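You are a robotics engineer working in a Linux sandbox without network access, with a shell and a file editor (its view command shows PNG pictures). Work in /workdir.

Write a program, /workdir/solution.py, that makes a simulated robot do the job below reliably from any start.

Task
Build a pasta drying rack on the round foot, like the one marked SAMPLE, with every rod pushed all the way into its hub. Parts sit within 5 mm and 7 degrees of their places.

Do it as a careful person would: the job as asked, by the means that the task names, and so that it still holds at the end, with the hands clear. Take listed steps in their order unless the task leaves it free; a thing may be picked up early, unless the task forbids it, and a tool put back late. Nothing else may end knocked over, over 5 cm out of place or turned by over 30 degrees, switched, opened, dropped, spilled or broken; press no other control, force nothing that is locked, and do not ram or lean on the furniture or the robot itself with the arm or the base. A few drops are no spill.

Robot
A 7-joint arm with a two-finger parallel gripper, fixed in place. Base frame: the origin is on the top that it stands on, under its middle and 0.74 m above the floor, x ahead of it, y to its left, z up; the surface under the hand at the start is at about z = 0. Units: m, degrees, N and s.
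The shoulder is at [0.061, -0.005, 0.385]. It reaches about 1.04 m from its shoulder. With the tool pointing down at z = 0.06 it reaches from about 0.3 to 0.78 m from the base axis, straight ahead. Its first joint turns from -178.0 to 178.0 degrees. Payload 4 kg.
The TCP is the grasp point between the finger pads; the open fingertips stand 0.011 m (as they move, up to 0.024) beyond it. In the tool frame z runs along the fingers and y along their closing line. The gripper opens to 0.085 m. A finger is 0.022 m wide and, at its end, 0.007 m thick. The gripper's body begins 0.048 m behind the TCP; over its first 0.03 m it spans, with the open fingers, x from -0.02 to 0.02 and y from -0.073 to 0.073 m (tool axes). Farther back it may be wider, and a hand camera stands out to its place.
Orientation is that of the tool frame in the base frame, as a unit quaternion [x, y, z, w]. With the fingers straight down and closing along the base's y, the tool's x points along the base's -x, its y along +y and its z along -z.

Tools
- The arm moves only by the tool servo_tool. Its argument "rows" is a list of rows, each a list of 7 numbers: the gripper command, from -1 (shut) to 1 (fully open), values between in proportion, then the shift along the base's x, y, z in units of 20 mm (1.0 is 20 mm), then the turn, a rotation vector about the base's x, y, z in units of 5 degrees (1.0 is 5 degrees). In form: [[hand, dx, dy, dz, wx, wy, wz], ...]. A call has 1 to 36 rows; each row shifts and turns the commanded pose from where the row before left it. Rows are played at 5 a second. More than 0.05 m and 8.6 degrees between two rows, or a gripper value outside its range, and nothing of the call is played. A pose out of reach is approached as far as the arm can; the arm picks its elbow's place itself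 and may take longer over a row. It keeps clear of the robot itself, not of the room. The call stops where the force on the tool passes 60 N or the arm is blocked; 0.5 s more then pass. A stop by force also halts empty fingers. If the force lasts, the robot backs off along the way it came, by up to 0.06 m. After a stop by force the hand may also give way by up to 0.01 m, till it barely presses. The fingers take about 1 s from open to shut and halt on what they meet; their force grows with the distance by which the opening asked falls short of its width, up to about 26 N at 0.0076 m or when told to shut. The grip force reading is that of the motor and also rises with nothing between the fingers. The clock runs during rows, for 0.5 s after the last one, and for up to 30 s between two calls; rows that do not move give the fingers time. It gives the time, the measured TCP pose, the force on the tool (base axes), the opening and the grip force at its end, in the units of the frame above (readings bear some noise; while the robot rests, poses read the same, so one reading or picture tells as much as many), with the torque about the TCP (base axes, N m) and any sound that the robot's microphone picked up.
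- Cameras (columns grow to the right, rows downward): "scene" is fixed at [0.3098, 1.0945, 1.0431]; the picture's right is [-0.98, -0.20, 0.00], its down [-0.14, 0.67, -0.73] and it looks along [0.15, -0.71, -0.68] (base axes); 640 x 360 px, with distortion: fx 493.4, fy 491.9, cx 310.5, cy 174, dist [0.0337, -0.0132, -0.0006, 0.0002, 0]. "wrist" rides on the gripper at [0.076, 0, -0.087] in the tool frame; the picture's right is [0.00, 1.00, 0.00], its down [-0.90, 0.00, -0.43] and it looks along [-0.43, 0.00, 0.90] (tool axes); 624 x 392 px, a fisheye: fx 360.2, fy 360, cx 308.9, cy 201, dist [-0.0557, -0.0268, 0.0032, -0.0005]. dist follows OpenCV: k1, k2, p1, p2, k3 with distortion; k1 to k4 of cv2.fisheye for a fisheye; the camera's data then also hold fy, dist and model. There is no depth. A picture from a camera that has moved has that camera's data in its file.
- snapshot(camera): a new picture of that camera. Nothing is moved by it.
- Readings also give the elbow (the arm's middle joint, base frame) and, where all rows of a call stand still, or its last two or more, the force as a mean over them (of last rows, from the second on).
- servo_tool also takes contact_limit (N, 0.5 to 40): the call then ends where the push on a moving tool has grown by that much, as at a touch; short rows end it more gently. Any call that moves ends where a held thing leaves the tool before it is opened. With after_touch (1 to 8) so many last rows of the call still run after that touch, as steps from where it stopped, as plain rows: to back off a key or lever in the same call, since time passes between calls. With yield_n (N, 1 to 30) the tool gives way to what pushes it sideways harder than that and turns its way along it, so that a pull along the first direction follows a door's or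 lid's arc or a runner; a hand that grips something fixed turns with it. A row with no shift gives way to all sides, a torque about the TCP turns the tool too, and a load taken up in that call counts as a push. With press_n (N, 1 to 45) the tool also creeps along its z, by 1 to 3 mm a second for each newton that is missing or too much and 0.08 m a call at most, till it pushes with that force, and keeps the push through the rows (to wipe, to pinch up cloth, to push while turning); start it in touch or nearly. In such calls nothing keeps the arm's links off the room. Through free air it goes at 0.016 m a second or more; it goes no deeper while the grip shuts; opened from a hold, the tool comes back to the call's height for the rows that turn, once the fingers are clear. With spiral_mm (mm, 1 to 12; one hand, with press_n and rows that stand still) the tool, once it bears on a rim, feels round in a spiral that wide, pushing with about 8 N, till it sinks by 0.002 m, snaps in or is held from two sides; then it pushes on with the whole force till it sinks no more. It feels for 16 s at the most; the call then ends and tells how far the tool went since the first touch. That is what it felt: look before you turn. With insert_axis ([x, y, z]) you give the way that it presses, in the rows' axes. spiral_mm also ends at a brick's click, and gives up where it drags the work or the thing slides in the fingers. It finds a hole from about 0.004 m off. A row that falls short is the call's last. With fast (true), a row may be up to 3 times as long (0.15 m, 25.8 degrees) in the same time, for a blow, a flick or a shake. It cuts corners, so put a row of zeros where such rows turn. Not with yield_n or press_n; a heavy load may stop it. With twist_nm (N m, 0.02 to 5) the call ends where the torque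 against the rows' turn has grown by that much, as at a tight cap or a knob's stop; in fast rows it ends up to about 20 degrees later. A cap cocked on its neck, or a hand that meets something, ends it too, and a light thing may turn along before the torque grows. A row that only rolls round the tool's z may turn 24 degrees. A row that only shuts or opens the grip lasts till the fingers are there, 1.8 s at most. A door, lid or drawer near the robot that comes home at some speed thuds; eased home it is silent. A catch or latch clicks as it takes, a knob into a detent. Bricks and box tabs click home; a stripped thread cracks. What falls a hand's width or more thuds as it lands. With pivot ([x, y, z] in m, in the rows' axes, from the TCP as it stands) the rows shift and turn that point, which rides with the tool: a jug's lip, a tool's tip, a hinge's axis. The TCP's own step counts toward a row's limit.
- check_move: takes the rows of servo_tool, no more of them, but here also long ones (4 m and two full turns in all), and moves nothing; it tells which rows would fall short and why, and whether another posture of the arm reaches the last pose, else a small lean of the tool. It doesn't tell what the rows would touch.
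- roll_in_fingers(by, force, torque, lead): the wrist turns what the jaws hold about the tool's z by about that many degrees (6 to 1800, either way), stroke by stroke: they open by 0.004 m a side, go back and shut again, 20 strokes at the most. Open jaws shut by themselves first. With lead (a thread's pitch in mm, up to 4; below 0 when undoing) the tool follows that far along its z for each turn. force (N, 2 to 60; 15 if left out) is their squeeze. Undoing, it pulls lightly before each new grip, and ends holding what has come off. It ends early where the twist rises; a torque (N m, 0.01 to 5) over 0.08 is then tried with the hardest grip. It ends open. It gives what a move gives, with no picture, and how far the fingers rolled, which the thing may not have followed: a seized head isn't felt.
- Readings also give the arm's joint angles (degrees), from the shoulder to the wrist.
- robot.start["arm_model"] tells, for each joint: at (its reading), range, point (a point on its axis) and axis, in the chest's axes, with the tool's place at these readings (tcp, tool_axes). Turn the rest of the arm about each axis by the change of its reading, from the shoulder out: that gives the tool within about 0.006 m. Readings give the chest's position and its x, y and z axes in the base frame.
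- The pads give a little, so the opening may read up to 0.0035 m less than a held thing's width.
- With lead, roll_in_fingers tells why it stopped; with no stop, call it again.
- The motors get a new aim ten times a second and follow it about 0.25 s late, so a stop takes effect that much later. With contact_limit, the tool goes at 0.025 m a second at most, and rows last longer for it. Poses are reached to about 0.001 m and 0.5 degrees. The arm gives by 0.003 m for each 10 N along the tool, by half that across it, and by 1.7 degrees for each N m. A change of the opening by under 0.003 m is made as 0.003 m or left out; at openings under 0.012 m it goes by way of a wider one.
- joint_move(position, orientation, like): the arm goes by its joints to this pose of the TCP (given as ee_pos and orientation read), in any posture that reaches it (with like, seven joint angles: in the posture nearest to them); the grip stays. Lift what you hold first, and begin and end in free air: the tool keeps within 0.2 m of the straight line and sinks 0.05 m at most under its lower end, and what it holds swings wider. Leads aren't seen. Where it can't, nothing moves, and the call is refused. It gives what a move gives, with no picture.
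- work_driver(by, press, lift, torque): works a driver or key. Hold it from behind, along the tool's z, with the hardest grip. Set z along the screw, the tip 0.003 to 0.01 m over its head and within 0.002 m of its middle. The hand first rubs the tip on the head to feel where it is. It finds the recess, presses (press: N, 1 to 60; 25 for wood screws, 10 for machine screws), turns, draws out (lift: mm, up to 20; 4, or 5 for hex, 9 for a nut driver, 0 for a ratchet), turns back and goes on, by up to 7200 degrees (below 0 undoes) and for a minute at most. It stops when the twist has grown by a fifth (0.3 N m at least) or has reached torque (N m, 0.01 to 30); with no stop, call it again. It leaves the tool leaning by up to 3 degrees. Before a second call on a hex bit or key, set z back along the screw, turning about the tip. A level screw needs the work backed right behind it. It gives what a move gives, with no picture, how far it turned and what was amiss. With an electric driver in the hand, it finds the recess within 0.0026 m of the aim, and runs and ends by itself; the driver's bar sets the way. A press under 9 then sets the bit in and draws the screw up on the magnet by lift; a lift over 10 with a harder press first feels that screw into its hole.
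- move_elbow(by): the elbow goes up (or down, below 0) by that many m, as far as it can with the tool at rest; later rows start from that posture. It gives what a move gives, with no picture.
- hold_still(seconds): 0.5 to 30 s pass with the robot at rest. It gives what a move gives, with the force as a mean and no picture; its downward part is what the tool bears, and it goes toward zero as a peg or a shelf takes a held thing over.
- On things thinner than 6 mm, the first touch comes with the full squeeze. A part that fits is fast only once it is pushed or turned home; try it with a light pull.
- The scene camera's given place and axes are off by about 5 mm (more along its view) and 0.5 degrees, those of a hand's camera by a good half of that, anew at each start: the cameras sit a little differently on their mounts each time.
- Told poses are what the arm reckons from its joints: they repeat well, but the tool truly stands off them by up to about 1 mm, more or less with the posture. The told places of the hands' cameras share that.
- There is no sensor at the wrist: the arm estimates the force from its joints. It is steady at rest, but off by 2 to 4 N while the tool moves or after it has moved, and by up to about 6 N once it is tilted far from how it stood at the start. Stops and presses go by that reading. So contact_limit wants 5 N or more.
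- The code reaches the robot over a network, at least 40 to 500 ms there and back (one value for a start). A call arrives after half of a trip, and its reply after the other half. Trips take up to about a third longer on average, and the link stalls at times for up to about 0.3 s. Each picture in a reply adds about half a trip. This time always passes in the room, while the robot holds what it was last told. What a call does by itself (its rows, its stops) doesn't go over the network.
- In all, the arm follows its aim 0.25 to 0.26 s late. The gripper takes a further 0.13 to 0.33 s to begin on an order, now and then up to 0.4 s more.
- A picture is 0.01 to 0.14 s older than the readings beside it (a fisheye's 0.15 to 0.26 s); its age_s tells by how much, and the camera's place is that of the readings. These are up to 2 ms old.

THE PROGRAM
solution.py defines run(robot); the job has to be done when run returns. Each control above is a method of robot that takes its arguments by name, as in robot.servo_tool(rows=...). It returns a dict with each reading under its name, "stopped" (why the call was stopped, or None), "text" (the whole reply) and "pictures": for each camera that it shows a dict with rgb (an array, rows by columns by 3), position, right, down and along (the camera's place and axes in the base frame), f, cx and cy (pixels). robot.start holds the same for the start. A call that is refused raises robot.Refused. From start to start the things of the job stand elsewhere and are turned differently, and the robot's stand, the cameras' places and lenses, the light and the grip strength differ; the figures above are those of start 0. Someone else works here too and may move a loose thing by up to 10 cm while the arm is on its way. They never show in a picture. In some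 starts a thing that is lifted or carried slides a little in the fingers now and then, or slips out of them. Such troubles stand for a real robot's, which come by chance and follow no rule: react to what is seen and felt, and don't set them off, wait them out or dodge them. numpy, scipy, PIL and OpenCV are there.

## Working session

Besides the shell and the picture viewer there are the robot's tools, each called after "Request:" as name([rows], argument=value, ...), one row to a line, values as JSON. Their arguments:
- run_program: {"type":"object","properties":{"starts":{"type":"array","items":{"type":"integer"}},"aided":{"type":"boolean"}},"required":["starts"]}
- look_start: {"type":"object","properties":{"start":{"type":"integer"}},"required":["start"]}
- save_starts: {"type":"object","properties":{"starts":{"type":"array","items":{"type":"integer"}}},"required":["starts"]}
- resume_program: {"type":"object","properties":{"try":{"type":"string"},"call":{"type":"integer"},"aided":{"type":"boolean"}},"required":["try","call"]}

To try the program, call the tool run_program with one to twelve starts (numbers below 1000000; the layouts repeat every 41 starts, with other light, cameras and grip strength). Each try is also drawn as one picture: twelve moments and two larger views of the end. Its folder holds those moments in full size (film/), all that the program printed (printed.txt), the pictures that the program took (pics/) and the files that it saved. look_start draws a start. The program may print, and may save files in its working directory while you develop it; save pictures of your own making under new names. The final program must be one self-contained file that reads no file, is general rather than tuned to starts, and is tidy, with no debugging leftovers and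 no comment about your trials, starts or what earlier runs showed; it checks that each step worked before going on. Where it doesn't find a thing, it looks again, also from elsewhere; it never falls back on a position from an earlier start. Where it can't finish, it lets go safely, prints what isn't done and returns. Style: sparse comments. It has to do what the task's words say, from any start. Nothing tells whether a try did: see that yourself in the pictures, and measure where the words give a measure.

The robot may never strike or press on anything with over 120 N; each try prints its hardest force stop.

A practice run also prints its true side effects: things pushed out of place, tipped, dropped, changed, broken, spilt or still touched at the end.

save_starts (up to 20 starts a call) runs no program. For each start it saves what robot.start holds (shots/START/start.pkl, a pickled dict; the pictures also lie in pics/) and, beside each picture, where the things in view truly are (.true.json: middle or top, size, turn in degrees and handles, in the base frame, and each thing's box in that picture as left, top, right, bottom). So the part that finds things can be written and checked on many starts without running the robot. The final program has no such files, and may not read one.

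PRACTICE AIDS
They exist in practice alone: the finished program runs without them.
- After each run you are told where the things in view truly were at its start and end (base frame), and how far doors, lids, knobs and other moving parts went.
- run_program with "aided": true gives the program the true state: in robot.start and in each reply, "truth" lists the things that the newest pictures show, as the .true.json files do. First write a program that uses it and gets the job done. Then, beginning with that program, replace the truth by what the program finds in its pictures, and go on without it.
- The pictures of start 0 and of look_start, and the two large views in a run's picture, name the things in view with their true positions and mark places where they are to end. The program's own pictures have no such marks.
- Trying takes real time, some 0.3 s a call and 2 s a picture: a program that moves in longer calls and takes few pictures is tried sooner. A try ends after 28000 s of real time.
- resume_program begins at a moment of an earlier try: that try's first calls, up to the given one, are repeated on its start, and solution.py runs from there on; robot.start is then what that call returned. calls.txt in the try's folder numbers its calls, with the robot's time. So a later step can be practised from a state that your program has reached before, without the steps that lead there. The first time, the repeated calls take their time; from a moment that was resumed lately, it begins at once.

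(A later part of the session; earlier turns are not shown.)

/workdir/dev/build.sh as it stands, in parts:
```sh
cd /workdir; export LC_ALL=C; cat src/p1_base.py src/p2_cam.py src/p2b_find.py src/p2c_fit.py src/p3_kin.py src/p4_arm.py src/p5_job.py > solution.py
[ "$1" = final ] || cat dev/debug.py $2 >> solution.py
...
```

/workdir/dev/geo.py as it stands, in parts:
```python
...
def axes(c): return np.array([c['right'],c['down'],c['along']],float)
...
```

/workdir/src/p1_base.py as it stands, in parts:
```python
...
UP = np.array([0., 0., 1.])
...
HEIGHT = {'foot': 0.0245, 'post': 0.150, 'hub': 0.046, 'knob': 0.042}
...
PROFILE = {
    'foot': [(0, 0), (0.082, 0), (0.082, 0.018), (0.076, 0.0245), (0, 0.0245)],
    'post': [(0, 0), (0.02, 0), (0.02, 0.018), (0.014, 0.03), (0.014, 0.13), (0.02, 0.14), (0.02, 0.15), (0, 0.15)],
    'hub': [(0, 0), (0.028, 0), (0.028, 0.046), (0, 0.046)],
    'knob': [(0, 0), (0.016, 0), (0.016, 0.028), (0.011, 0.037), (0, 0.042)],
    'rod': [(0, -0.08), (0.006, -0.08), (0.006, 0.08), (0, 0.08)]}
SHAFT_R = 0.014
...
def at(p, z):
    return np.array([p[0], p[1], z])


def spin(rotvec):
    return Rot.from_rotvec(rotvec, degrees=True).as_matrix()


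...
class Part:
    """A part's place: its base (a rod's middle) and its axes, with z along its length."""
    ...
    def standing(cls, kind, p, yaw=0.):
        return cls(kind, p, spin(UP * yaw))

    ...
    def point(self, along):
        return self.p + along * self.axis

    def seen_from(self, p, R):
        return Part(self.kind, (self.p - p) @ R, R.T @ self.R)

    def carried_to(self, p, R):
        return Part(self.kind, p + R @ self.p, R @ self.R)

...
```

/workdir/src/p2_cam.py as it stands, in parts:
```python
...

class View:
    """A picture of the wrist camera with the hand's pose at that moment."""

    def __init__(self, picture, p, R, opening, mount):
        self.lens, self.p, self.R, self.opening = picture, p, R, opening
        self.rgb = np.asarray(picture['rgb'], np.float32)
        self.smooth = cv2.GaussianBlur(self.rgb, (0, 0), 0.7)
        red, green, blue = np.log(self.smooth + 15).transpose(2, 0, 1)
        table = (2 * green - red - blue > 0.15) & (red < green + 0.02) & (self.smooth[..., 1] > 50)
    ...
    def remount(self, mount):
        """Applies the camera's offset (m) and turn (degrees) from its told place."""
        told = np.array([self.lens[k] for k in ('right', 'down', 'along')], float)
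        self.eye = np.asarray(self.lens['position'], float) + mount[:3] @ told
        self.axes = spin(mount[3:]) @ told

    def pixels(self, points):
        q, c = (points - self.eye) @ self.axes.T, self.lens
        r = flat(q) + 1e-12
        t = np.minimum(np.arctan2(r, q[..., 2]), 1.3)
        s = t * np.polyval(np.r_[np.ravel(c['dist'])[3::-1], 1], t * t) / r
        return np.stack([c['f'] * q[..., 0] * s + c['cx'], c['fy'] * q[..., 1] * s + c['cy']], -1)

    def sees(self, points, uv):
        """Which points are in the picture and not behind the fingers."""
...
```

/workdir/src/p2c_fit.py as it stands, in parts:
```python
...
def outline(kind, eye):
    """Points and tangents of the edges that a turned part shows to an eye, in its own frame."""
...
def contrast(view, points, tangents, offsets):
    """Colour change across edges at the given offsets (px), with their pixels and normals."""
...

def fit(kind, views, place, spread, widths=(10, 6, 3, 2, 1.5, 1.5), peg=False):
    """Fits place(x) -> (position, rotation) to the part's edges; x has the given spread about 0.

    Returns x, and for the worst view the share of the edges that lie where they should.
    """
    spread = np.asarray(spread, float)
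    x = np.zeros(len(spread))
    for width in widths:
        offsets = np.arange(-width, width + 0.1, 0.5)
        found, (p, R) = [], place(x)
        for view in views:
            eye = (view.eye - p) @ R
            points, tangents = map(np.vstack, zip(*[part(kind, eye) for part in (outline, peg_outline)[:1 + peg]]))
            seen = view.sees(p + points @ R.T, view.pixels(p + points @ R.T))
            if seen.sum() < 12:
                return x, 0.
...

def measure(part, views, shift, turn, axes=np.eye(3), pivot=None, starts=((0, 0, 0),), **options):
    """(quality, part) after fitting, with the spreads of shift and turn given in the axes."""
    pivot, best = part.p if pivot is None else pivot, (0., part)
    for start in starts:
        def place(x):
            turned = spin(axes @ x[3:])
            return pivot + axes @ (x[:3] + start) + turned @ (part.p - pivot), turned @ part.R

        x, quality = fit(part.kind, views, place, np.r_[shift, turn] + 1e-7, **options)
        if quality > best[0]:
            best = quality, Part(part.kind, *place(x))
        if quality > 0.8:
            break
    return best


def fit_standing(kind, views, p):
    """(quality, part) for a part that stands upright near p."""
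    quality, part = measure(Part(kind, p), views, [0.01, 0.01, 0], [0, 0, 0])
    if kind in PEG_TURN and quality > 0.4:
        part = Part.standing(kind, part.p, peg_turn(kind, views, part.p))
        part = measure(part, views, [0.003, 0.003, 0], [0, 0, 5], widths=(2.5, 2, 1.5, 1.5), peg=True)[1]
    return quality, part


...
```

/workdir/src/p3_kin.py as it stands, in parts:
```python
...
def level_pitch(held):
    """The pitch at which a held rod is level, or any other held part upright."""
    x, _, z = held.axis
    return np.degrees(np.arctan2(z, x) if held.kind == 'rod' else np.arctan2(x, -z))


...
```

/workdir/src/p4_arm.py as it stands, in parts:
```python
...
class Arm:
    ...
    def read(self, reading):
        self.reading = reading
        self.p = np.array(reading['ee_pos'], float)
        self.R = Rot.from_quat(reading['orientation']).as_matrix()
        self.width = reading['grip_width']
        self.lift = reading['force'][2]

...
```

Request:
run_program(starts=[3], aided=true)

```text
start 3: the program ran to its end; ended at 265 s after 157 calls; force stops 0; side effects: dryer rod5 is still touched; picture: runs/017_start3/film.png
truly, at the start (base frame, m): round rack foot middle [0.431, -0.029, 0.02], turned 96.0 degrees; rack post middle [0.585, -0.102, 0.083], turned -140.0 degrees; rack hub middle [0.623, 0.016, 0.031], turned 21.0 degrees; drying rod middle [0.592, -0.419, 0.018], turned 106.0 degrees; drying rod middle [0.584, -0.39, 0.018], turned 106.0 degrees; drying rod middle [0.575, -0.359, 0.018], turned 106.0 degrees; drying rod middle [0.566, -0.329, 0.018], turned 106.0 degrees; rack hub middle [0.407, 0.127, 0.031], turned 136.0 degrees; drying rod middle [0.557, -0.298, 0.018], turned 106.0 degrees; drying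 rod middle [0.548, -0.267, 0.018], turned 106.0 degrees; drying rod middle [0.571, 0.221, 0.018], turned 107.0 degrees; drying rod middle [0.561, 0.252, 0.018], turned 107.0 degrees; rack hub middle [0.329, 0.325, 0.031], turned -17.0 degrees; drying rod middle [0.552, 0.282, 0.018], turned 107.0 degrees; drying rod middle [0.542, 0.313, 0.018], turned 107.0 degrees; drying rod middle [0.532, 0.343, 0.018], turned 107.0 degrees
truly, at the end (base frame, m): round rack foot middle [0.431, -0.029, 0.02], turned 96.0 degrees; rack post middle [0.428, -0.03, 0.107], turned -174.0 degrees; rack hub middle [0.623, 0.016, 0.031], turned 21.0 degrees; drying rod middle [0.592, -0.419, 0.018], turned 106.0 degrees; drying rod middle [0.584, -0.39, 0.018], turned 106.0 degrees; drying rod middle [0.575, -0.359, 0.018], turned 106.0 degrees; drying rod middle [0.566, -0.329, 0.018], turned 106.0 degrees; rack hub middle [0.422, -0.03, 0.205], turned -173.0 degrees; drying rod middle [0.557, -0.298, 0.018], turned 106.0 degrees; drying rod middle [0.515, -0.025, 0.223], turned -83.0 degrees; drying rod middle [0.571, 0.221, 0.018], turned 107.0 degrees; drying rod middle [0.561, 0.252, 0.018], turned 107.0 degrees; rack hub middle [0.329, 0.325, 0.031], turned -17.0 degrees; drying rod middle [0.552, 0.282, 0.018], turned 107.0 degrees; drying rod middle [0.542, 0.313, 0.018], turned 107.0 degrees; drying rod middle [0.532, 0.343, 0.018], turned 107.0 degrees
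.7] tilt 0.6
  feel v31 -> True rod[-20.7  -0.2  19.4]y0.1 ax[1.    0.001 0.015] lp=0.9
      m [v31] q0.79 hub[431.6 -28.5 174.5]y6.2 d[ 0.7  0.8 -0. ] tilt 0.0
      m [v32] q0.62 hub[424.2 -29.2 174.5]y6.2 d[-7.5 -0.7 -0. ] tilt 0.0
  tip_gap -> 0.0206 
      m [v33] q0.71 rod[497.9 -20.  258.1]y-173.9 d[ 0.6  1.4 -3.7] tilt 0.0
  feel v33 -> True rod[-21.5  -0.2  23.3]y0.0 ax[1.    0.    0.015] lp=0.9
      m [v33] q0.77 hub[431.7 -27.9 174.5]y6.2 d[ 0.1  0.6 -0. ] tilt 0.0
      m [v34] q0.66 hub[423.1 -29.  174.5]y6.2 d[-8.6 -1.1 -0. ] tilt 0.0
  tip_gap -> 0.0217 
      m [v35] q0.63 rod[497.4 -19.8 258.2]y-173.6 d[ 0.3  1.4 -3.9] tilt 0.4
  feel v35 -> True rod[-22.   -0.2  27.5]y-0.1 ax[ 1.    -0.002  0.008] lp=0.5
      m [v35] q0.79 hub[423.  -29.1 174.5]y6.2 d[-8.7 -1.2 -0. ] tilt 0.0
      m [v36] q0.48 hub[418.2 -27.9 174.5]y6.2 d[-4.8  1.2 -0. ] tilt 0.0
  tip_gap -> 0.0186 
      m [v37] q0.56 rod[488.5 -20.3 258. ]y-173.4 d[ 0.6  1.4 -3.8] tilt 0.2
  feel v37 -> True rod[-22.8  -0.2  31.5]y-0.2 ax[ 1.    -0.003  0.005] lp=0.3
      m [v37] q0.77 hub[431.6 -28.1 174.5]y6.2 d[ 8.6  1.  -0. ] tilt 0.0
      m [v38] q0.58 hub[423.7 -27.9 174.5]y6.2 d[-8.   0.2 -0. ] tilt 0.0
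  tip_gap -> 0.0212 
      m [v39] q0.72 rod[497.  -20.8 261.6]y-173.2 d[-0.   0.  -0.1] tilt 0.4
  feel v39 -> True rod[-22.8  -0.3  31.6]y-0.2 ax[ 1.    -0.004 -0.002] lp=-0.1
      m [v39] q0.81 hub[431.6 -28.1 174.5]y6.2 d[-0. -0. -0.] tilt 0.0
      m [v40] q0.43 hub[422.9 -29.4 174.5]y6.2 d[-8.8 -1.2 -0. ] tilt 0.0
  tip_gap -> 0.0217 
      m [v41] q0.77 rod[497.  -19.9 258.8]y-173.5 d[ 0.1  1.4 -3.8] tilt 0.2
  feel v41 -> True rod[-23.   -0.3  35.6]y-0.3 ax[ 1.    -0.004 -0.006] lp=-0.3
      m [v41] q0.81 hub[431.3 -28.  174.5]y6.2 d[-0.3  0.2 -0. ] tilt 0.0
      m [v42] q0.70 hub[431.1 -27.8 174.5]y6.2 d[-0.2  0.2  0. ] tilt 0.0
  tip_gap -> 0.0131 
      m [v43] q0.63 hub[422.3 -30.3 174.5]y6.2 d[-9.  -2.4 -0. ] tilt 0.0
  tip_gap -> 0.0084 
Traceback (most recent call last):
  File "solution.py", line 1276, in run
    try: f(_Spy(robot))
         ~^^^^^^^^^^^^^
  File "solution.py", line 1223, in run
    Job(robot).build()
    ~~~~~~~~~~~~~~~~^^
  File "solution.py", line 1217, in build
    self.add_rod(hole)
    ~~~~~~~~~~~~^^^^^^
  File "solution.py", line 1240, in g
    r = f(self, *a, **k)
  File "solution.py", line 1195, in add_rod
    raise Trouble('a rod did not go all the way in')
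<run_path>.Trouble: a rod did not go all the way in

END 264.3 pics 44
```

```bash
cd /workdir; head -c 9000 runs/017_start3/printed.txt | cut -c1-220 | head -110
```

```text
> survey t=0
> take_stock t=34
      m [v7] q0.70 foot[430.9 -30.5  -0. ]y-0.0 d[-2.5 -2.  -0. ] tilt 0.0
      m [v8,v9,v10] q0.97 foot[431.1 -28.7  -0. ]y0.0 d[0.3 1.9 0. ] tilt 0.0
      m [v14] q0.85 post[ 585.3 -101.6    0. ]y-0.0 d[-0.2  1.1  0. ] tilt 0.0
      m [v15] q1.00 knob[ 654.1 -108.     0. ]y-0.0 d[0.1 1.5 0. ] tilt 0.0
      m [v16] q0.96 hub[622.9  15.8  -0. ]y-0.0 d[-0.3  1.  -0. ] tilt 0.0
      m [v17] q0.97 hub[406.1 127.   -0. ]y-0.0 d[-1.  -0.1 -0. ] tilt 0.0
      m [v18] q0.85 hub[328.8 324.3  -0. ]y-0.0 d[-1.3 -2.2 -0. ] tilt 0.0
> place_foot t=79
      m [v19] q0.88 foot[431.  -28.5  -0. ]y0.0 d[-0.1  0.2  0. ] tilt 0.0
    play True None miss [-0.3 -0.3 -0.2] pose [ 6.4 -7.5  0. ] F [-1.0, 0.0, 0.0] 
  pick foot[431.1 -28.5   0. ]y6.4 f -> None w=0.016 pose=[ 0.433 -0.028  0.052  6.374 -7.5    0.   ] q=[-3.1, 49.4, 0.4, 113.5, 2.6, 24.4, 7.4] foot[ 5.1  0.  51.2]y0.1 ax[-0.126  0.005 -0.992]
  let_go -> foot[431.1 -29.    0. ]y6.4 pose=[ 0.442 -0.027  0.121  6.374 -7.5    0.   ] q=[-3.2, 40.5, 0.0, 111.4, 2.4, 35.2, 7.5]
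      m [v20] q0.89 foot[430.7 -28.8   0. ]y6.4 d[-0.4  0.2  0. ] tilt 0.0
> clear_site t=93
> add_part post t=93
      m [v21] q0.80 post[ 585.1 -101.7    0. ]y0.0 d[-0.4 -0.1  0. ] tilt 0.0
    play True None miss [-0.1 -0.4 -0.2] pose [39.5  0.   0. ] F [0.3, -0.9, 0.1] 
  pick post[ 585.1 -101.7    0. ]y39.5 f -> None w=0.016 pose=[ 0.585 -0.102  0.176 39.475  0.     0.   ] q=[-16.3, 44.8, -9.0, 85.2, 8.3, 50.8, 43.8] post[  1.1   0.  176. ]y-0.2
      m [v22] q0.81 post[ 584.6 -102.1   71.1]y39.5 ax[-0.004 -0.003  1.   ] d[-1.1 -0.7 -4. ] tilt 0.3
  feel v22 -> True post[ -0.2  -0.2 180. ]y-0.2 ax[-0.01   0.001 -1.   ] lp=-0.6
      m [v23] q0.88 post[380.4 -34.7  69.2]y6.9 d[-0.4 -0.1 -0.1] tilt 0.1
  feel v23 -> True post[ -0.6  -0.2 180.1]y-0.2 ax[-0.009  0.001 -1.   ] lp=-0.5
      m [v23] q0.87 foot[430.8 -29.4  -0. ]y6.4 d[ 0.1 -0.6 -0. ] tilt 0.0
    play False stopped in row 9: the force on the tool changed by as much as was asked; the commanded pose now lies on the row's line, as far along as the tool got miss [-0.1  0.  10.4] pose [ 6.4 -0.5  0. ] F [-1.1, -1.
    play False stopped in row 9: the force on the tool changed by as much as was asked; the commanded pose now lies on the row's line, as far along as the tool got miss [-0.   0.4 10.5] pose [10.4 -0.5  0. ] F [0.0, -1.5
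    play False stopped in row 9: the force on the tool changed by as much as was asked; the commanded pose now lies on the row's line, as far along as the tool got miss [ 0.1  0.4 10.4] pose [ 2.4 -0.5  0. ] F [0.2, -0.6
    play False stopped in row 8: the force on the tool changed by as much as was asked; the commanded pose now lies on the row's line, as far along as the tool got miss [-0.2 -0.2 10.8] pose [14.4 -0.5  0. ] F [0.0, -0.8
    play False stopped in row 9: the force on the tool changed by as much as was asked; the commanded pose now lies on the row's line, as far along as the tool got miss [ 0.7 -0.1 10.8] pose [-1.6 -0.5  0. ] F [0.4, -1.1
    play True None miss [-1.  -0.1 -0.3] pose [ 6.4 -0.5  0. ] F [-0.5, -0.7, -1.3] 
  let_go -> post[432.1 -28.9  22.4]y6.5 pose=[ 0.436 -0.029  0.273  6.374 -0.498  0.   ] q=[-7.8, 19.3, -4.3, 110.4, 1.8, 51.0, 8.9]
      m [v24] q0.79 post[431.4 -28.7  24.7]y6.5 d[-0.8  0.2  0.2] tilt 0.0
> add_part hub t=151
      m [v25] q0.97 hub[406.4 126.9  -0. ]y-0.0 d[ 0.3 -0.1 -0. ] tilt 0.0
    play True None miss [ 0.3 -0.5 -0.6] pose [-13.6  -7.5   0. ] F [0.0, -1.6, 1.1] 
  pick hub[406.4 126.9  -0. ]y46.4 f -> None w=0.016 pose=[  0.408   0.126   0.073 -13.578  -7.5     0.   ] q=[14.5, 46.2, -3.0, 114.8, -3.6, 25.6, -26.8] hub[ 7.4  0.  72.4]y30.4 ax[-0.132  0.001 -0.991]
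      m [v26] q0.92 hub[409.  126.9  74.7]y-43.6 ax[ 0.009 -0.004  1.   ] d[-0.7  0.3 -0.2] tilt 0.6
  feel v26 -> True hub[ 6.7 -0.1 72.6]y30.4 ax[-0.123  0.001 -0.992] lp=-7.0
      m [v27] q0.97 hub[391.5 -58.5 219.2]y6.2 d[-0.4 -0.1 -0.3] tilt 0.1
  feel v27 -> True hub[ 6.3 -0.3 72.9]y30.4 ax[-0.124  0.002 -0.992] lp=-7.1
      m [v27] q0.76 post[431.2 -29.   24.5]y6.5 d[-1.  -0.2 -0. ] tilt 0.0
    play True None miss [-0.2 -0.4  1. ] pose [36.5 -7.1  0. ] F [-1.1, -0.4, 3.2] 
  let_go -> hub[430.9 -29.3 173.5]y6.2 pose=[ 0.441 -0.022  0.317 36.527 -7.103  0.   ] q=[-6.8, 19.8, -8.8, 100.7, 7.6, 65.7, 31.2]
      m [v28] q0.99 hub[430.8 -29.1 172.5]y6.2 d[-0.1  0.1 -2. ] tilt 0.0
> add_rod 0 t=181
      m [v29] q0.87 rod[ 548.5 -266.4   18. ]y15.8 d[-1.8  2.3 -0. ] tilt 0.8
    play True None miss [-0.5 -0.2  0.1] pose [ 15.8   0.  -10. ] F [-0.6, -1.6, -0.7] 
  pick rod[ 548.5 -266.4   18. ]y15.8 f -> None w=0.0118 pose=[  0.567  -0.258   0.033  15.809   0.    -10.   ] q=[-21.0, 59.1, 3.2, 87.6, 11.0, 27.6, 29.1] rod[-19.5   0.   15.6]y0.2 ax[ 1.     0.004 -0.001]
      m [v30] q0.69 rod[ 547.7 -262.8   93.5]y15.9 d[-0.7 -0.1  0.1] tilt 0.4
  feel v30 -> True rod[-20.2  -0.1  15.4]y0.1 ax[1.    0.002 0.006] lp=0.3
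      m [v31] q0.59 rod[496.4 -20.8 258.6]y-174.1 d[ 0.3  1.4 -3.7] tilt 0.6
  feel v31 -> True rod[-20.7  -0.2  19.4]y0.1 ax[1.    0.001 0.015] lp=0.9
      m [v31] q0.79 hub[431.6 -28.5 174.5]y6.2 d[ 0.7  0.8 -0. ] tilt 0.0
      m [v32] q0.62 hub[424.2 -29.2 174.5]y6.2 d[-7.5 -0.7 -0. ] tilt 0.0
  tip_gap -> 0.0206 
      m [v33] q0.71 rod[497.9 -20.  258.1]y-173.9 d[ 0.6  1.4 -3.7] tilt 0.0
  feel v33 -> True rod[-21.5  -0.2  23.3]y0.0 ax[1.    0.    0.015] lp=0.9
      m [v33] q0.77 hub[431.7 -27.9 174.5]y6.2 d[ 0.1  0.6 -0. ] tilt 0.0
      m [v34] q0.66 hub[423.1 -29.  174.5]y6.2 d[-8.6 -1.1 -0. ] tilt 0.0
  tip_gap -> 0.0217 
      m [v35] q0.63 rod[497.4 -19.8 258.2]y-173.6 d[ 0.3  1.4 -3.9] tilt 0.4
  feel v35 -> True rod[-22.   -0.2  27.5]y-0.1 ax[ 1.    -0.002  0.008] lp=0.5
      m [v35] q0.79 hub[423.  -29.1 174.5]y6.2 d[-8.7 -1.2 -0. ] tilt 0.0
      m [v36] q0.48 hub[418.2 -27.9 174.5]y6.2 d[-4.8  1.2 -0. ] tilt 0.0
  tip_gap -> 0.0186 
      m [v37] q0.56 rod[488.5 -20.3 258. ]y-173.4 d[ 0.6  1.4 -3.8] tilt 0.2
  feel v37 -> True rod[-22.8  -0.2  31.5]y-0.2 ax[ 1.    -0.003  0.005] lp=0.3
      m [v37] q0.77 hub[431.6 -28.1 174.5]y6.2 d[ 8.6  1.  -0. ] tilt 0.0
      m [v38] q0.58 hub[423.7 -27.9 174.5]y6.2 d[-8.   0.2 -0. ] tilt 0.0
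  tip_gap -> 0.0212 
      m [v39] q0.72 rod[497.  -20.8 261.6]y-173.2 d[-0.   0.  -0.1] tilt 0.4
  feel v39 -> True rod[-22.8  -0.3  31.6]y-0.2 ax[ 1.    -0.004 -0.002] lp=-0.1
      m [v39] q0.81 hub[431.6 -28.1 174.5]y6.2 d[-0. -0. -0.] tilt 0.0
      m [v40] q0.43 hub[422.9 -29.4 174.5]y6.2 d[-8.8 -1.2 -0. ] tilt 0.0
  tip_gap -> 0.0217 
      m [v41] q0.77 rod[497.  -19.9 258.8]y-173.5 d[ 0.1  1.4 -3.8] tilt 0.2
  feel v41 -> True rod[-23.   -0.3  35.6]y-0.3 ax[ 1.    -0.004 -0.006] lp=-0.3
      m [v41] q0.81 hub[431.3 -28.  174.5]y6.2 d[-0.3  0.2 -0. ] tilt 0.0
      m [v42] q0.70 hub[431.1 -27.8 174.5]y6.2 d[-0.2  0.2  0. ] tilt 0.0
  tip_gap -> 0.0131 
      m [v43] q0.63 hub[422.3 -30.3 174.5]y6.2 d[-9.  -2.4 -0. ] tilt 0.0
  tip_gap -> 0.0084 
Traceback (most recent call last):
  File "solution.py", line 1276, in run
    try: f(_Spy(robot))
         ~^^^^^^^^^^^^^
  File "solution.py", line 1223, in run
    Job(robot).build()
    ~~~~~~~~~~~~~~~~^^
  File "solution.py", line 1217, in build
    self.add_rod(hole)
    ~~~~~~~~~~~~^^^^^^
  File "solution.py", line 1240, in g
    r = f(self, *a, **k)
  File "solution.py", line 1195, in add_rod
    raise Trouble('a rod did not go all the way in')
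<run_path>.Trouble: a rod did not go all the way in

END 264.3 pics 44
```

```bash
cd /workdir; cat > dev/L.py <<'E'
import glob,pickle,os,sys,time,json
for f in 'p1_base p2_cam p2b_find p2c_fit p3_kin p4_arm p5_job'.split(): exec(compile(open(f'/workdir/src/{f}.py').read(),f,'exec'))
np.set_printoptions(precision=4,suppress=True,linewidth=200)
def load(f,mount=None):
    d=pickle.load(open(f,'rb')); v=View(d,d['p'],d['R'],d['w'],d.get('mount',np.zeros(6)) if mount is None else mount); v.d=d
    v.parts={g:[Part(*q[1:]) for q in d.get('parts',[]) if q[0]==g] for g in ('fixed','loose','stack','spokes')}
    v.held=d.get('held') and Part(*d['held']); return v
def run_dir(r,s=None): return sorted(glob.glob(f'/workdir/runs/{r:03d}_start{"*" if s is None else s}'))[0]
def lv(r,s,n): return load(f'{run_dir(r,s)}/v{n}.pkl')
DIRS=sorted(d for d in glob.glob('/workdir/runs/01[56]_start*') if os.path.exists(d+'/rod.pkl'))
def tile(ims,cols,out='/workdir/pics/a.png'):
    h=max(i.shape[0] for i in ims);w=max(i.shape[1] for i in ims)
    ims=[np.pad(i if i.ndim==3 else np.dstack([i]*3),((0,h-i.shape[0]),(0,w-i.shape[1]),(0,0))) for i in ims]
    while len(ims)%cols: ims.append(ims[0]*0)
    cv2.imwrite(out,np.vstack([np.hstack(ims[k:k+cols]) for k in range(0,len(ims),cols)]))
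def zoom(v,P,half=80,s=4,gamma=1):
    u=v.pixels(np.asarray(P,float)) if len(P)==3 else P; x0,y0=int(u[0]-half),int(u[1]-half)
    M=np.array([[s,0,-x0*s+(s-1)/2],[0,s,-y0*s+(s-1)/2]],float)
    im=cv2.warpAffine((255*(v.rgb[:,:,::-1]/255)**gamma).astype(np.uint8),M,(int(2*half*s),int(2*half*s)),flags=cv2.INTER_CUBIC)
    def dots(Q,col=(0,0,255),r=1):
        for q in v.pixels(Q)@M[:,:2].T+M[:,2]: cv2.circle(im,tuple((q*16).astype(int).tolist()),int(r*16),col,-1,cv2.LINE_AA,4)
    return im,dots
def overlay(v,parts,c=(312,196),half=196,s=1.3):
    im,dots=zoom(v,c,half,s)
    for q,col in zip(parts,itertools.cycle([(0,0,255),(255,0,0),(255,0,255)])):
        P=q.p+outline(q.kind,(v.eye-q.p)@q.R)[0]@q.R.T
        dots(P[v.sees(P,v.pixels(P))],col,1.2)
    return im
E
cat > dev/t9.py <<'E'
exec(open('dev/L.py').read())
H=lv(17,3,30).held; ims=[]
for n in (30,31,32,42,43):
    v=lv(17,3,n); r=H.carried_to(v.p,v.R)
    pts,tan=outline('rod',(v.eye-r.p)@r.R); W=r.p+pts@r.R.T; seen=v.sees(W,v.pixels(W))
    off=np.arange(-4,4.01,.1); e,uv,nm=contrast(v,W[seen],tan[seen]@r.R.T,off)
    pk=off[e.argmax(1)]; side=np.abs(tan[seen][:,2])>.9
    L=side&(pts[seen][:,0]>0); Rr=side&(pts[seen][:,0]<0)
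    print(n,'z',pts[seen][L][::3,2]*1e3); print(' L',pk[L][::3],'\n R',pk[Rr][::3],'\n tip',pk[~side])
    if n in (30,31,32): ims.append(overlay(v,[r,v.parts['stack'][-1]],(312,150),150,1.8))
tile(ims,3)
E
python dev/t9.py
```

```text
30 z [33.4545 42.1818 50.9091 59.6364 68.3636 77.0909]
 L [ 0.8  0.8  1.4  1.2 -0.7  0.7] 
 R [ 1.2  1.   0.9  1.  -2.8  0.6] 
 tip [ 1.5 -3.  -0.4  1.8  3.1  3.8  4.   4.   3.7  2.6 -0.2 -3.6  4.   3.4  4.   4.   4.   4.   2.6  2.2  2.3  1.6  2.3  2.2  2.8  2.8  3.9  4.   4. ]
31 z [33.4545 42.1818 50.9091 59.6364 68.3636 77.0909]
 L [2.2 3.  3.1 2.9 2.8 3. ] 
 R [2.6 2.4 2.6 2.8 2.7 1.5] 
 tip [-4.   2.6  2.5  3.3  4.   4.   4.   4.   4.   3.2 -0.5 -1.7  0.2  0.9  1.1 -0.7 -3.2  3.9  2.1  1.8  1.7  1.1  1.1  1.5  1.5  1.4  1.7  2.1  3.2]
32 z [33.4545 42.1818 50.9091 59.6364 68.3636 77.0909]
 L [1.1 1.9 1.9 1.7 1.2 1.1] 
 R [1.5 1.3 1.6 1.3 1.5 2.2] 
 tip [ 1.2  1.4 -1.9  1.1  1.4  0.6  0.7 -0.3 -0.4 -0.6 -1.  -0.8 -4.  -2.7  4.   4.   4.   4.   4.   4.   4.   4.   4.   4.   3.4  3.6  4.   4.   4. ]
42 z [33.4545 42.1818 50.9091 59.6364 68.3636 77.0909]
 L [1.  1.9 1.6 1.4 1.  1.2] 
 R [1.2 1.1 1.3 1.2 1.1 0.8] 
 tip [ 2.2 -1.5  3.   3.5  4.   4.  -0.1  0.   0.6  0.5  0.3 -4.  -3.2 -4.   4.   4.   4.   4.   4.   1.4  1.5  1.6  1.4  1.4  1.3  1.7  2.4  3.1  3.6]
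43 z [33.4545 42.1818 50.9091 59.6364 68.3636 77.0909]
 L [1.4 2.3 2.1 1.9 1.7 1.8] 
 R [ 1.4  1.   0.6  0.5 -0.4 -0.5] 
 tip [-2.8 -4.  -2.9 -0.6  0.8  1.7  2.1  2.   1.  -4.  -3.8 -4.   1.4  4.   0.9  0.4  1.2 -1.1  4.   4.   4.   4.   4.   4.   4.   4.   4.   4.   4. ]
```

View /workdir/pics/a.png

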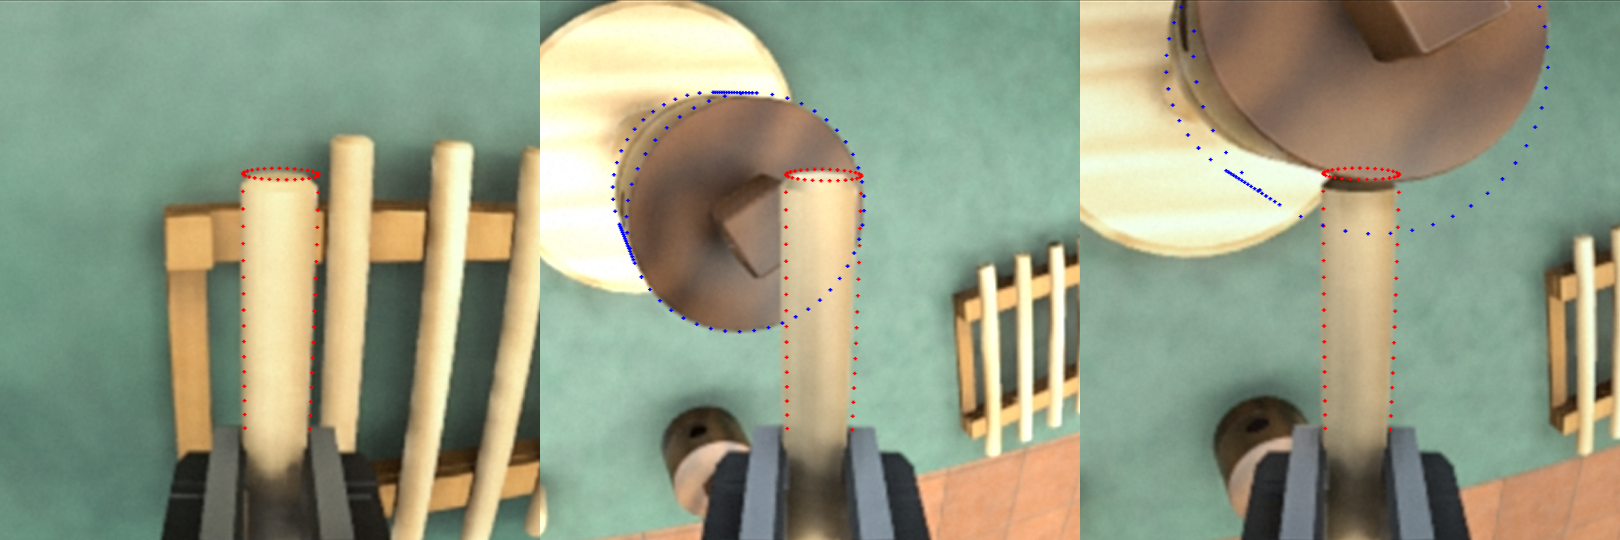

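```bash
cd /workdir; python - <<'E'
s=open('src/p1_base.py').read()
s=s.replace("'rod': [(0, -0.08), (0.006, -0.08), (0.006, 0.08), (0, 0.08)]}","'rod': [(0, -0.08), (0.0048, -0.08), (0.006, -0.0782), (0.006, 0.0782), (0.0048, 0.08), (0, 0.08)]}")
open('src/p1_base.py','w').write(s)
s=open('src/p2c_fit.py').read()
s=s.replace("def fit(kind, views, place, spread, widths=(10, 6, 3, 2, 1.5, 1.5), peg=False):","def fit(kind, views, place, spread, widths=(10, 6, 3, 2, 1.5, 1.5), peg=False, start=0.):")
s=s.replace("    x = np.zeros(len(spread))\n","    x = start + 0 * spread\n")
a=s.index('def measure'); b=s.index('def fit_standing')
s=s[:a]+'''def measure(part, views, shift, turn, axes=np.eye(3), pivot=None, starts=((0, 0, 0),), **options):
    """(quality, part) after fitting, with the spreads of shift and turn given in the axes."""
    pivot = part.p if pivot is None else pivot

    def place(x):
        turned = spin(axes @ x[3:])
        return pivot + axes @ x[:3] + turned @ (part.p - pivot), turned @ part.R

    best = 0., part
    for start in starts:
        x, quality = fit(part.kind, views, place, np.r_[shift, turn] + 1e-7, start=np.pad(start, (0, 6 - len(start))), **options)
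        if quality > best[0] + 0.05:
            best = quality, Part(part.kind, *place(x))
        if quality > 0.75:
            break
    return best


'''+s[b:]
open('src/p2c_fit.py','w').write(s)
s=open('src/p2_cam.py').read()
s=s.replace('''class View:''','''def lens_frame(picture):
    return np.asarray(picture['position'], float), np.array([picture[k] for k in ('right', 'down', 'along')], float)


class View:''')
s=s.replace("""        told = np.array([self.lens[k] for k in ('right', 'down', 'along')], float)
        self.eye = np.asarray(self.lens['position'], float) + mount[:3] @ told
""","""        eye, told = lens_frame(self.lens)
        self.eye = eye + mount[:3] @ told
""")
open('src/p2_cam.py','w').write(s)
E
tail -5 runs/017_start3/calls.txt | cut -c1-300; ls runs/017_start3/pics | tail -3; cat runs/017_start3/pics/$(ls runs/017_start3/pics | grep json | grep -v true| tail -1)
cat > dev/t9.py <<'E'
exec(open('dev/L.py').read())
for n in (0,5,20,22,23,30,31,32,33):
    v=lv(17,3,n); e,A=lens_frame(v.lens); print(n,(e-v.p)@v.R*1e3,(A@v.R)[0],(A@v.R)[2])
print([k for k in v.lens])
E
python dev/t9.py; grep -n "snapshot" -A3 runs/005_start3/solution.py | head; python - <<'E'
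import pickle
d=pickle.load(open('/workdir/shots/0/start.pkl','rb')); print(d.keys()); print({k:v for k,v in d['pictures']['wrist'].items() if k!='rgb'}, d['ee_pos'], d['orientation'])
E
```

```text
153 260.8 s servo_tool
154 261.0 s snapshot
155 262.4 s servo_tool
156 264.3 s servo_tool
157 264.6 s snapshot
183_wrist.png
186_wrist.json
186_wrist.png
{"position": [0.4228, -0.0701, 0.3186], "right": [-0.1034, 0.9346, 0.3402], "down": [0.91, -0.0493, 0.4118], "along": [0.4016, 0.3522, -0.8454], "f": 360.2, "cx": 308.9, "cy": 201.0, "fy": 360.0, "dist": [-0.0557, -0.0268, 0.0032, -0.0005], "model": "fisheye", "age_s": 0.177}0 [ 75.875    0.1122 -85.3471] [0.0003 1.     0.0013] [-0.4299 -0.0011  0.9029]
5 [ 76.2228   0.4529 -85.2557] [-0.0008  1.      0.0011] [-0.4318 -0.0014  0.9019]
20 [ 76.0453   0.1657 -85.7895] [0.0002 0.9999 0.0015] [-0.4313 -0.0013  0.9023]
22 [ 76.0234   0.1144 -85.8383] [0.0012 1.0001 0.0006] [-0.4295 -0.0001  0.9031]
23 [ 75.9396   0.0067 -85.5184] [ 0.0016  1.     -0.0004] [-0.4311  0.001   0.9022]
30 [ 76.1001  -0.1344 -85.4784] [ 0.0008  1.0001 -0.0009] [-0.4303  0.0012  0.9026]
31 [ 76.1521  -0.4759 -85.6618] [0.0017 0.9999 0.0006] [-0.4292  0.0002  0.9032]
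32 [ 75.9364  -0.0922 -85.2909] [0.0004 1.0001 0.0001] [-0.4295  0.      0.9031]
33 [ 76.0474   0.3448 -85.5431] [-0.0001  1.      0.0011] [-0.4302 -0.001   0.9028]
['position', 'right', 'down', 'along', 'f', 'cx', 'cy', 'fy', 'dist', 'model', 'age_s', 'rgb', 'p', 'R', 'w', 'mount', 'q', 'truth', 'parts', 'held']
42:        o = s.r.snapshot(camera=cam)
43-        d = dict(o['pictures'][cam]); d['p'] = s.p.copy(); d['R'] = s.R.copy(); d['truth'] = o.get('truth'); d['w'] = s.o.get('grip_width'); d['q'] = s.o.get('joint angles')
44-        pickle.dump(d, open(name + '.pkl', 'wb'))
45-        return o
dict_keys(['stopped', 'text', 'time_s', 'ee_pos', 'orientation', 'force', 'ft_torque', 'grip_width', 'finger_force', 'joint angles', 'elbow', 'chest position', 'chest axes', 'pictures', 'arm_model'])
{'position': array([ 0.4716, -0.099 ,  0.3344]), 'right': array([-1.2e-03,  1.0e+00,  9.0e-04]), 'down': array([9.026e-01, 7.000e-04, 4.306e-01]), 'along': array([ 0.4306,  0.0013, -0.9026]), 'f': 360.2, 'cx': 308.9, 'cy': 201.0, 'fy': 360.0, 'dist': array([-0.0557, -0.0268,  0.0032, -0.0005]), 'model': 'fisheye', 'age_s': 0.197} [0.5475, -0.0988, 0.2489] [-0.001, 1.0, 0.0, 0.0]
```

```bash
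cd /workdir; ls runs/017_start3/pics | wc -l; ls runs/017_start3/pics | grep png | head -12 | tr '\n' ' '; ls -la --time-style=full-iso runs/017_start3 | awk '{print $7,$9}' | sort | sed -n '2,4p;$p'; head -20 runs/017_start3/calls.txt | tr '\n' ';'
```

```text
92
000_scene.png 000_wrist.png 004_wrist.png 006_wrist.png 009_wrist.png 012_wrist.png 014_wrist.png 017_wrist.png 019_wrist.png 022_wrist.png 024_wrist.png 027_wrist.png 00:00:00.000000000 calls.txt
00:00:00.000000000 film.png
13:49:31.297188921 ..
13:57:21.897208770 .
1 1.8 s servo_tool;2 8.4 s servo_tool;3 8.6 s snapshot;4 11.4 s servo_tool;5 11.7 s snapshot;6 16.3 s servo_tool;7 16.5 s snapshot;8 22.0 s servo_tool;9 22.2 s snapshot;10 25.8 s servo_tool;11 26.1 s snapshot;12 29.9 s servo_tool;13 30.1 s snapshot;14 33.7 s servo_tool;15 33.9 s snapshot;16 43.9 s servo_tool;17 44.2 s snapshot;18 48.1 s servo_tool;19 48.3 s snapshot;20 50.1 s servo_tool;
```

```bash
cd /workdir; cat >> dev/L.py <<'E'
def fixpose(v,v0):
    e,A=lens_frame(v.lens); v.R=A.T@np.array([[0,1,0],[-.9026,0,-.4305],[-.4305,0,.9026]]); v.p=e-v.R@[.076,0,-.0855]; return v
E
cat > dev/t9.py <<'E'
exec(open('dev/L.py').read())
for ref,ns in ((22,(22,23)),(26,(26,27)),(30,(30,31,33,35,37,39,41))):
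  H=lv(17,3,ref).held
  for n in ns:
    v=fixpose(lv(17,3,n),0); r=H.carried_to(v.p,v.R); out=[]
    for sh,tu in (([.003,.0004,.0],[0,1.5,.5]),([.005,.0004,.005],[0,5,.5])):
        q,f=measure(r,[v],sh,tu,v.R,v.p+.014*v.R[:,2]); f=f.seen_from(v.p,v.R); k=.08*(H.kind=='rod')
        out.append(f'q{q:.2f} d{((f.point(k)-H.point(k))*1e3).round(1)} pitch {level_pitch(f)-level_pitch(H):.1f}')
    print(H.kind,n,*out,sep='  |  ')
E
python dev/t9.py
```

```text
post  |  22  |  q0.76 d[-0.7 -0.2  0. ] pitch 0.2  |  q0.82 d[-1.4 -0.3  3.4] pitch -0.2
post  |  23  |  q0.78 d[-0.7 -0.1 -0. ] pitch 0.2  |  q0.89 d[-1.4 -0.3  3.6] pitch -0.2
hub  |  26  |  q0.97 d[-0.7 -0.3  0.1] pitch 0.5  |  q0.97 d[-0.8 -0.3  0.7] pitch 0.4
hub  |  27  |  q0.97 d[-0.7 -0.3  0.1] pitch 0.6  |  q0.97 d[-0.9 -0.3  0.7] pitch 0.4
rod  |  30  |  q0.96 d[-0.6 -0.3 -0.2] pitch -0.2  |  q0.96 d[-0.5 -0.3 -0.8] pitch -0.8
rod  |  31  |  q1.00 d[-0.5 -0.4 -0.2] pitch -0.2  |  q1.00 d[-0.5 -0.4 -0.7] pitch -0.8
rod  |  33  |  q1.00 d[-0.6 -0.4 -0.2] pitch -0.2  |  q1.00 d[-0.5 -0.4 -0.7] pitch -0.9
rod  |  35  |  q1.00 d[-0.6 -0.4 -0.2] pitch -0.2  |  q1.00 d[-0.6 -0.4 -0.6] pitch -0.8
rod  |  37  |  q1.00 d[-0.6 -0.4 -0.2] pitch -0.2  |  q1.00 d[-0.6 -0.4 -0.5] pitch -1.0
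rod  |  39  |  q1.00 d[-0.6 -0.4 -0.1] pitch -0.1  |  q1.00 d[-0.6 -0.4 -0.3] pitch -0.7
rod  |  41  |  q0.96 d[-0.6 -0.4 -0.1] pitch -0.1  |  q0.96 d[-0.6 -0.3 -0.4] pitch -0.7
```

```bash
cd /workdir; cat > dev/t9.py <<'E'
exec(open('dev/L.py').read())
ims=[]
v=fixpose(lv(17,3,22),0); r=v.held.carried_to(v.p,v.R); ims.append(overlay(v,[r],(312,200),100,2.8))
v=lv(17,3,14); r=Part('post',np.array([.5852,-.1017,0])); ims.append(overlay(v,[r],v.pixels(r.point(.11)),70,4))
v=lv(17,3,27); r=Part('post',np.array([.4312,-.029,0.0245])); ims.append(overlay(v,[r],v.pixels(r.point(.12)),70,4))
v=lv(17,3,25); r=Part('hub',np.array([.4064,.1269,0])); ims.append(overlay(v,[r],v.pixels(r.point(.03)),70,4))
v=lv(17,3,28); r=Part('hub',np.array([.4308,-.0291,0.1745])); ims.append(overlay(v,[r],v.pixels(r.point(.03)),70,4))
v=lv(17,3,19); r=Part('post',np.array([.5852,-.1017,0])); ims.append(overlay(v,[r],v.pixels(r.point(.1)),140,2))
tile(ims,3)
E
python dev/t9.py
```

```text
(no output)
```

View /workdir/pics/a.png

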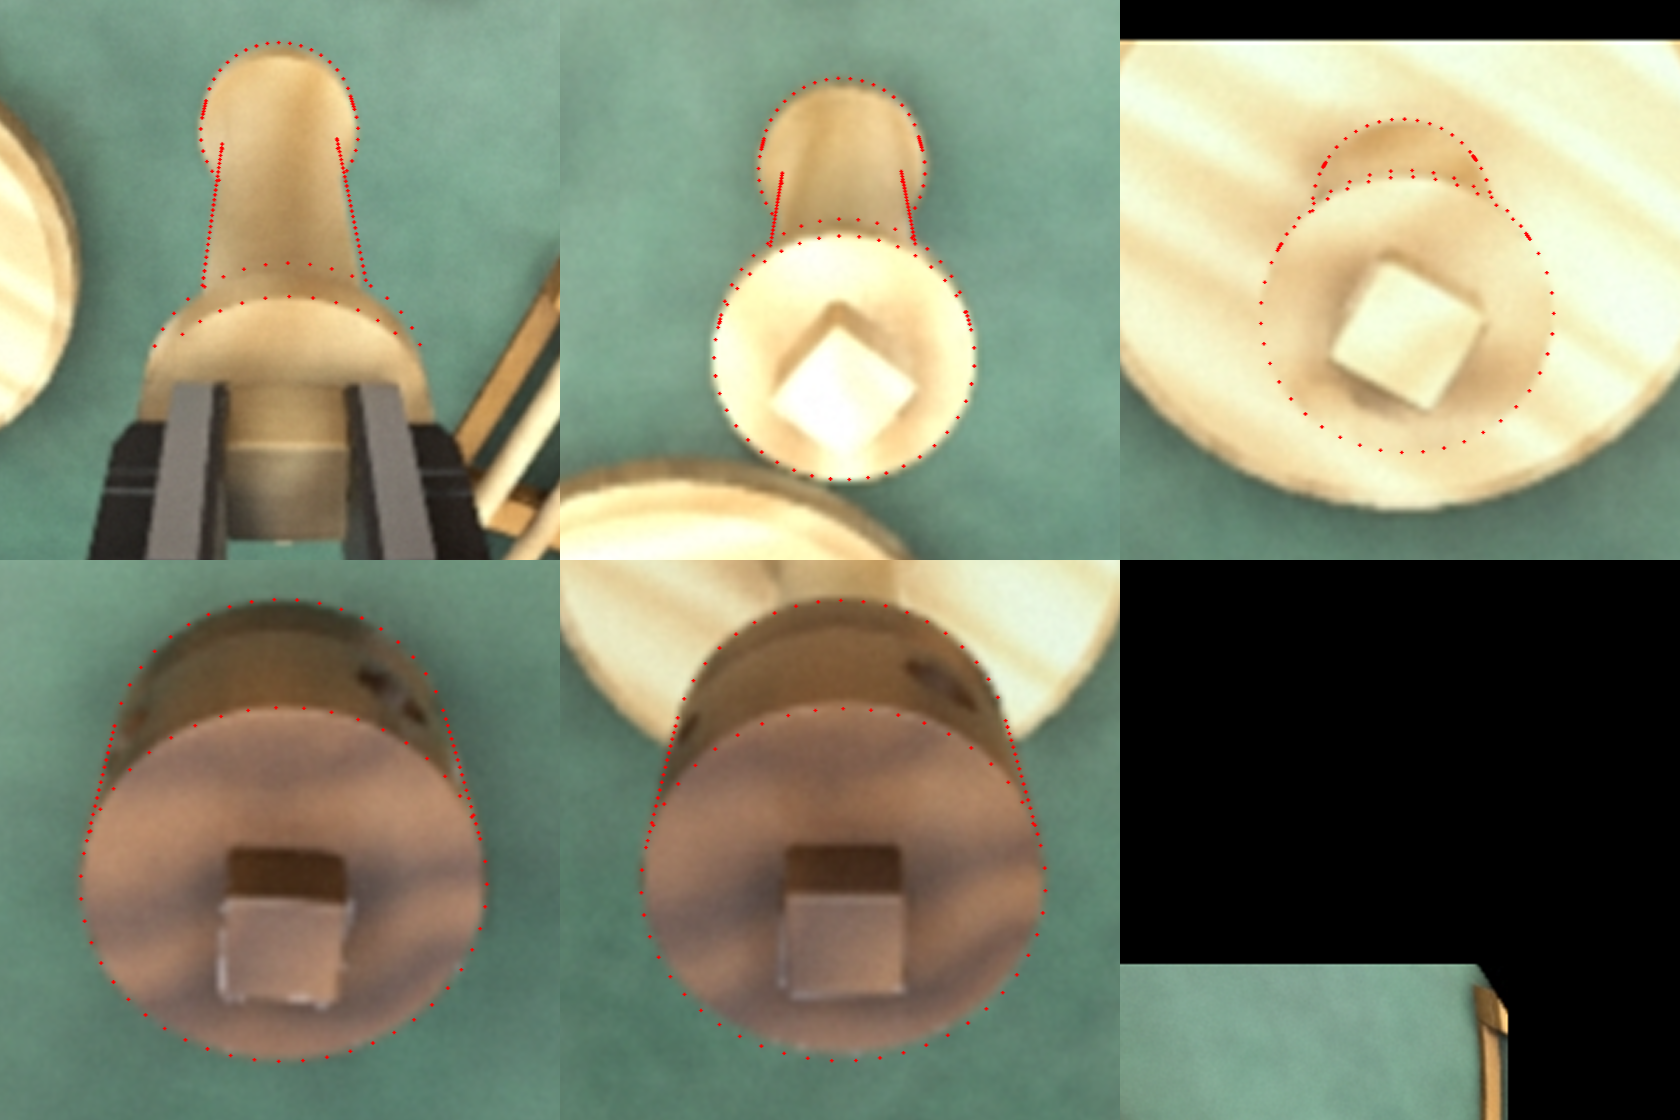

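```bash
cd /workdir; cat > dev/t10.py <<'E'
exec(open('dev/L.py').read())
M=pickle.load(open('dev/mounts.pkl','rb'))
kind=sys.argv[1]; sets=[]
groups=[[load(f,M[d]) for f in glob.glob(d+'/ft*.pkl')+[d+'/hub.pkl',d+'/rod.pkl']] for d in DIRS]+[[lv(17,3,n) for n in range(14,22)]]
for V in groups:
  for t in V[0].d['truth']:
    if kind not in t['name']: continue
    p=at(t['centre'],0); pts=p+np.linspace(0,HEIGHT[kind],4)[:,None]*UP
    W=[v for v in V if v.sees(pts,v.pixels(pts)).all() and np.linalg.norm(v.eye-pts[2])<0.33]
    W=[v for v in W if measure(Part(kind,p),[v],[.001,.001,0],[0,0,0])[0]>0.65]
    if len(W)>1: sets.append((W,measure(Part(kind,p),W,[.002,.002,0],[0,0,0])[1].p))
print([len(s[0]) for s in sets])
def prof(x):
    if kind=='post': return [(0,0),(x[0],0),(x[0],x[1]),(x[2],x[3]),(x[2],x[4]),(x[5],x[6]),(x[5],x[7]),(0,x[7])]
    if kind=='hub': return [(0,0),(x[0],0),(x[0],x[1]),(0,x[1])]
    return [(0,0),(x[0],0),(x[0],x[1]),(x[2],x[3]),(0,x[3])]
def score(x):
    PROFILE[kind]=prof(x); tot=[]
    for W,p in sets:
        for v in W:
            P,T=outline(kind,v.eye-p); s=v.sees(p+P,v.pixels(p+P))
            e=contrast(v,p+P[s],T[s],np.array([-1.5,0.,1.5]))[0]; tot.append(np.mean((e[:,1]-.5*(e[:,0]+e[:,2]))/(e.max(1)+3)))
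    return np.mean(tot)
x=np.array({'post':[.02,.018,.014,.03,.13,.02,.143,.15],'hub':[.028,.046],'foot':[.082,.018,.076,.0245]}[kind]); b=score(x); print(b)
for step in (.002,.001,.0005,.0002,.0001):
    for it in range(3):
        for i in range(len(x)):
            for sg in (1,-1):
                y=x.copy(); y[i]+=sg*step
                if kind=='post' and y[6]>=y[7]: continue
                s=score(y)
                if s>b: b,x=s,y
    PROFILE[kind]=prof(x); sets=[(W,measure(Part(kind,p),W,[.002,.002,0],[0,0,0],widths=(2,1.5))[1].p) for W,p in sets]; b=score(x)
print(kind,b,x*1e3)
E
python dev/t10.py post & python dev/t10.py hub; python dev/t10.py foot; wait
```

```text
[3, 4, 2, 4, 2, 2, 3, 3, 2, 3, 3, 3, 2]
0.2870664
hub 0.30348575 [27.8 45.7]
[2, 3, 2, 2, 3]
0.30384207
post 0.33131436 [ 20.   15.4  13.8  34.6 129.   20.  141.  149.9]
[6, 6, 7, 7, 7, 7, 2, 2, 7, 6, 6, 3]
0.4540473
foot 0.45524317 [82.  18.1 76.  24.5]
```

```bash
cd /workdir; sed -i "s/'post': \[(0, 0).*/'post': [(0, 0), (0.02, 0), (0.02, 0.016), (0.0138, 0.034), (0.0138, 0.129), (0.02, 0.143), (0.02, 0.15), (0, 0.15)],/; s/'hub': \[(0, 0).*/'hub': [(0, 0), (0.0278, 0), (0.0278, 0.0458), (0, 0.0458)],/" src/p1_base.py; python dev/t9.py; cat > dev/t11.py <<'E'
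exec(open('dev/L.py').read())
for ref,ns in ((22,(22,23)),(26,(26,27))):
  H=lv(17,3,ref).held
  for n in ns:
    v=fixpose(lv(17,3,n),0); r=H.carried_to(v.p,v.R); out=[]
    for sh,tu in (([.003,.0004,.0],[0,1.5,.5]),([.005,.0004,.005],[0,5,.5])):
        q,f=measure(r,[v],sh,tu,v.R,v.p+.014*v.R[:,2]); f=f.seen_from(v.p,v.R); k=.08*(H.kind=='rod')
        out.append(f'q{q:.2f} d{((f.point(k)-H.point(k))*1e3).round(1)} pitch {level_pitch(f)-level_pitch(H):.1f}')
    print(H.kind,n,*out,sep='  |  ')
for n in (24,27):
    v=lv(17,3,n); r=Part.standing('post',np.array([.431,-.029,.0245]),6.4)
    for peg in (False,True): q,f=measure(r,[v],[.004,.004,0],[0,0,0],peg=peg); print(n,q,f.p)
E
python dev/t11.py
```

```text
post  |  22  |  q0.80 d[-0.8 -0.3  0. ] pitch 0.2  |  q0.82 d[-1.  -0.3  0.9] pitch 0.1
post  |  23  |  q0.93 d[-0.7 -0.3 -0. ] pitch 0.3  |  q0.93 d[-1.  -0.3  1.4] pitch 0.2
hub  |  26  |  q0.97 d[-0.4 -0.3  0. ] pitch 0.4  |  q0.97 d[-0.4 -0.3 -0.2] pitch 0.4
hub  |  27  |  q0.97 d[-0.5 -0.3  0. ] pitch 0.4  |  q0.97 d[-0.4 -0.4 -0.3] pitch 0.5
24 0.8164556962025317 [ 0.4313 -0.0287  0.0245]
24 0.8492462311557789 [ 0.4313 -0.0287  0.0245]
27 0.8125 [ 0.4311 -0.029   0.0245]
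27 0.8321167883211679 [ 0.4312 -0.0289  0.0245]
```

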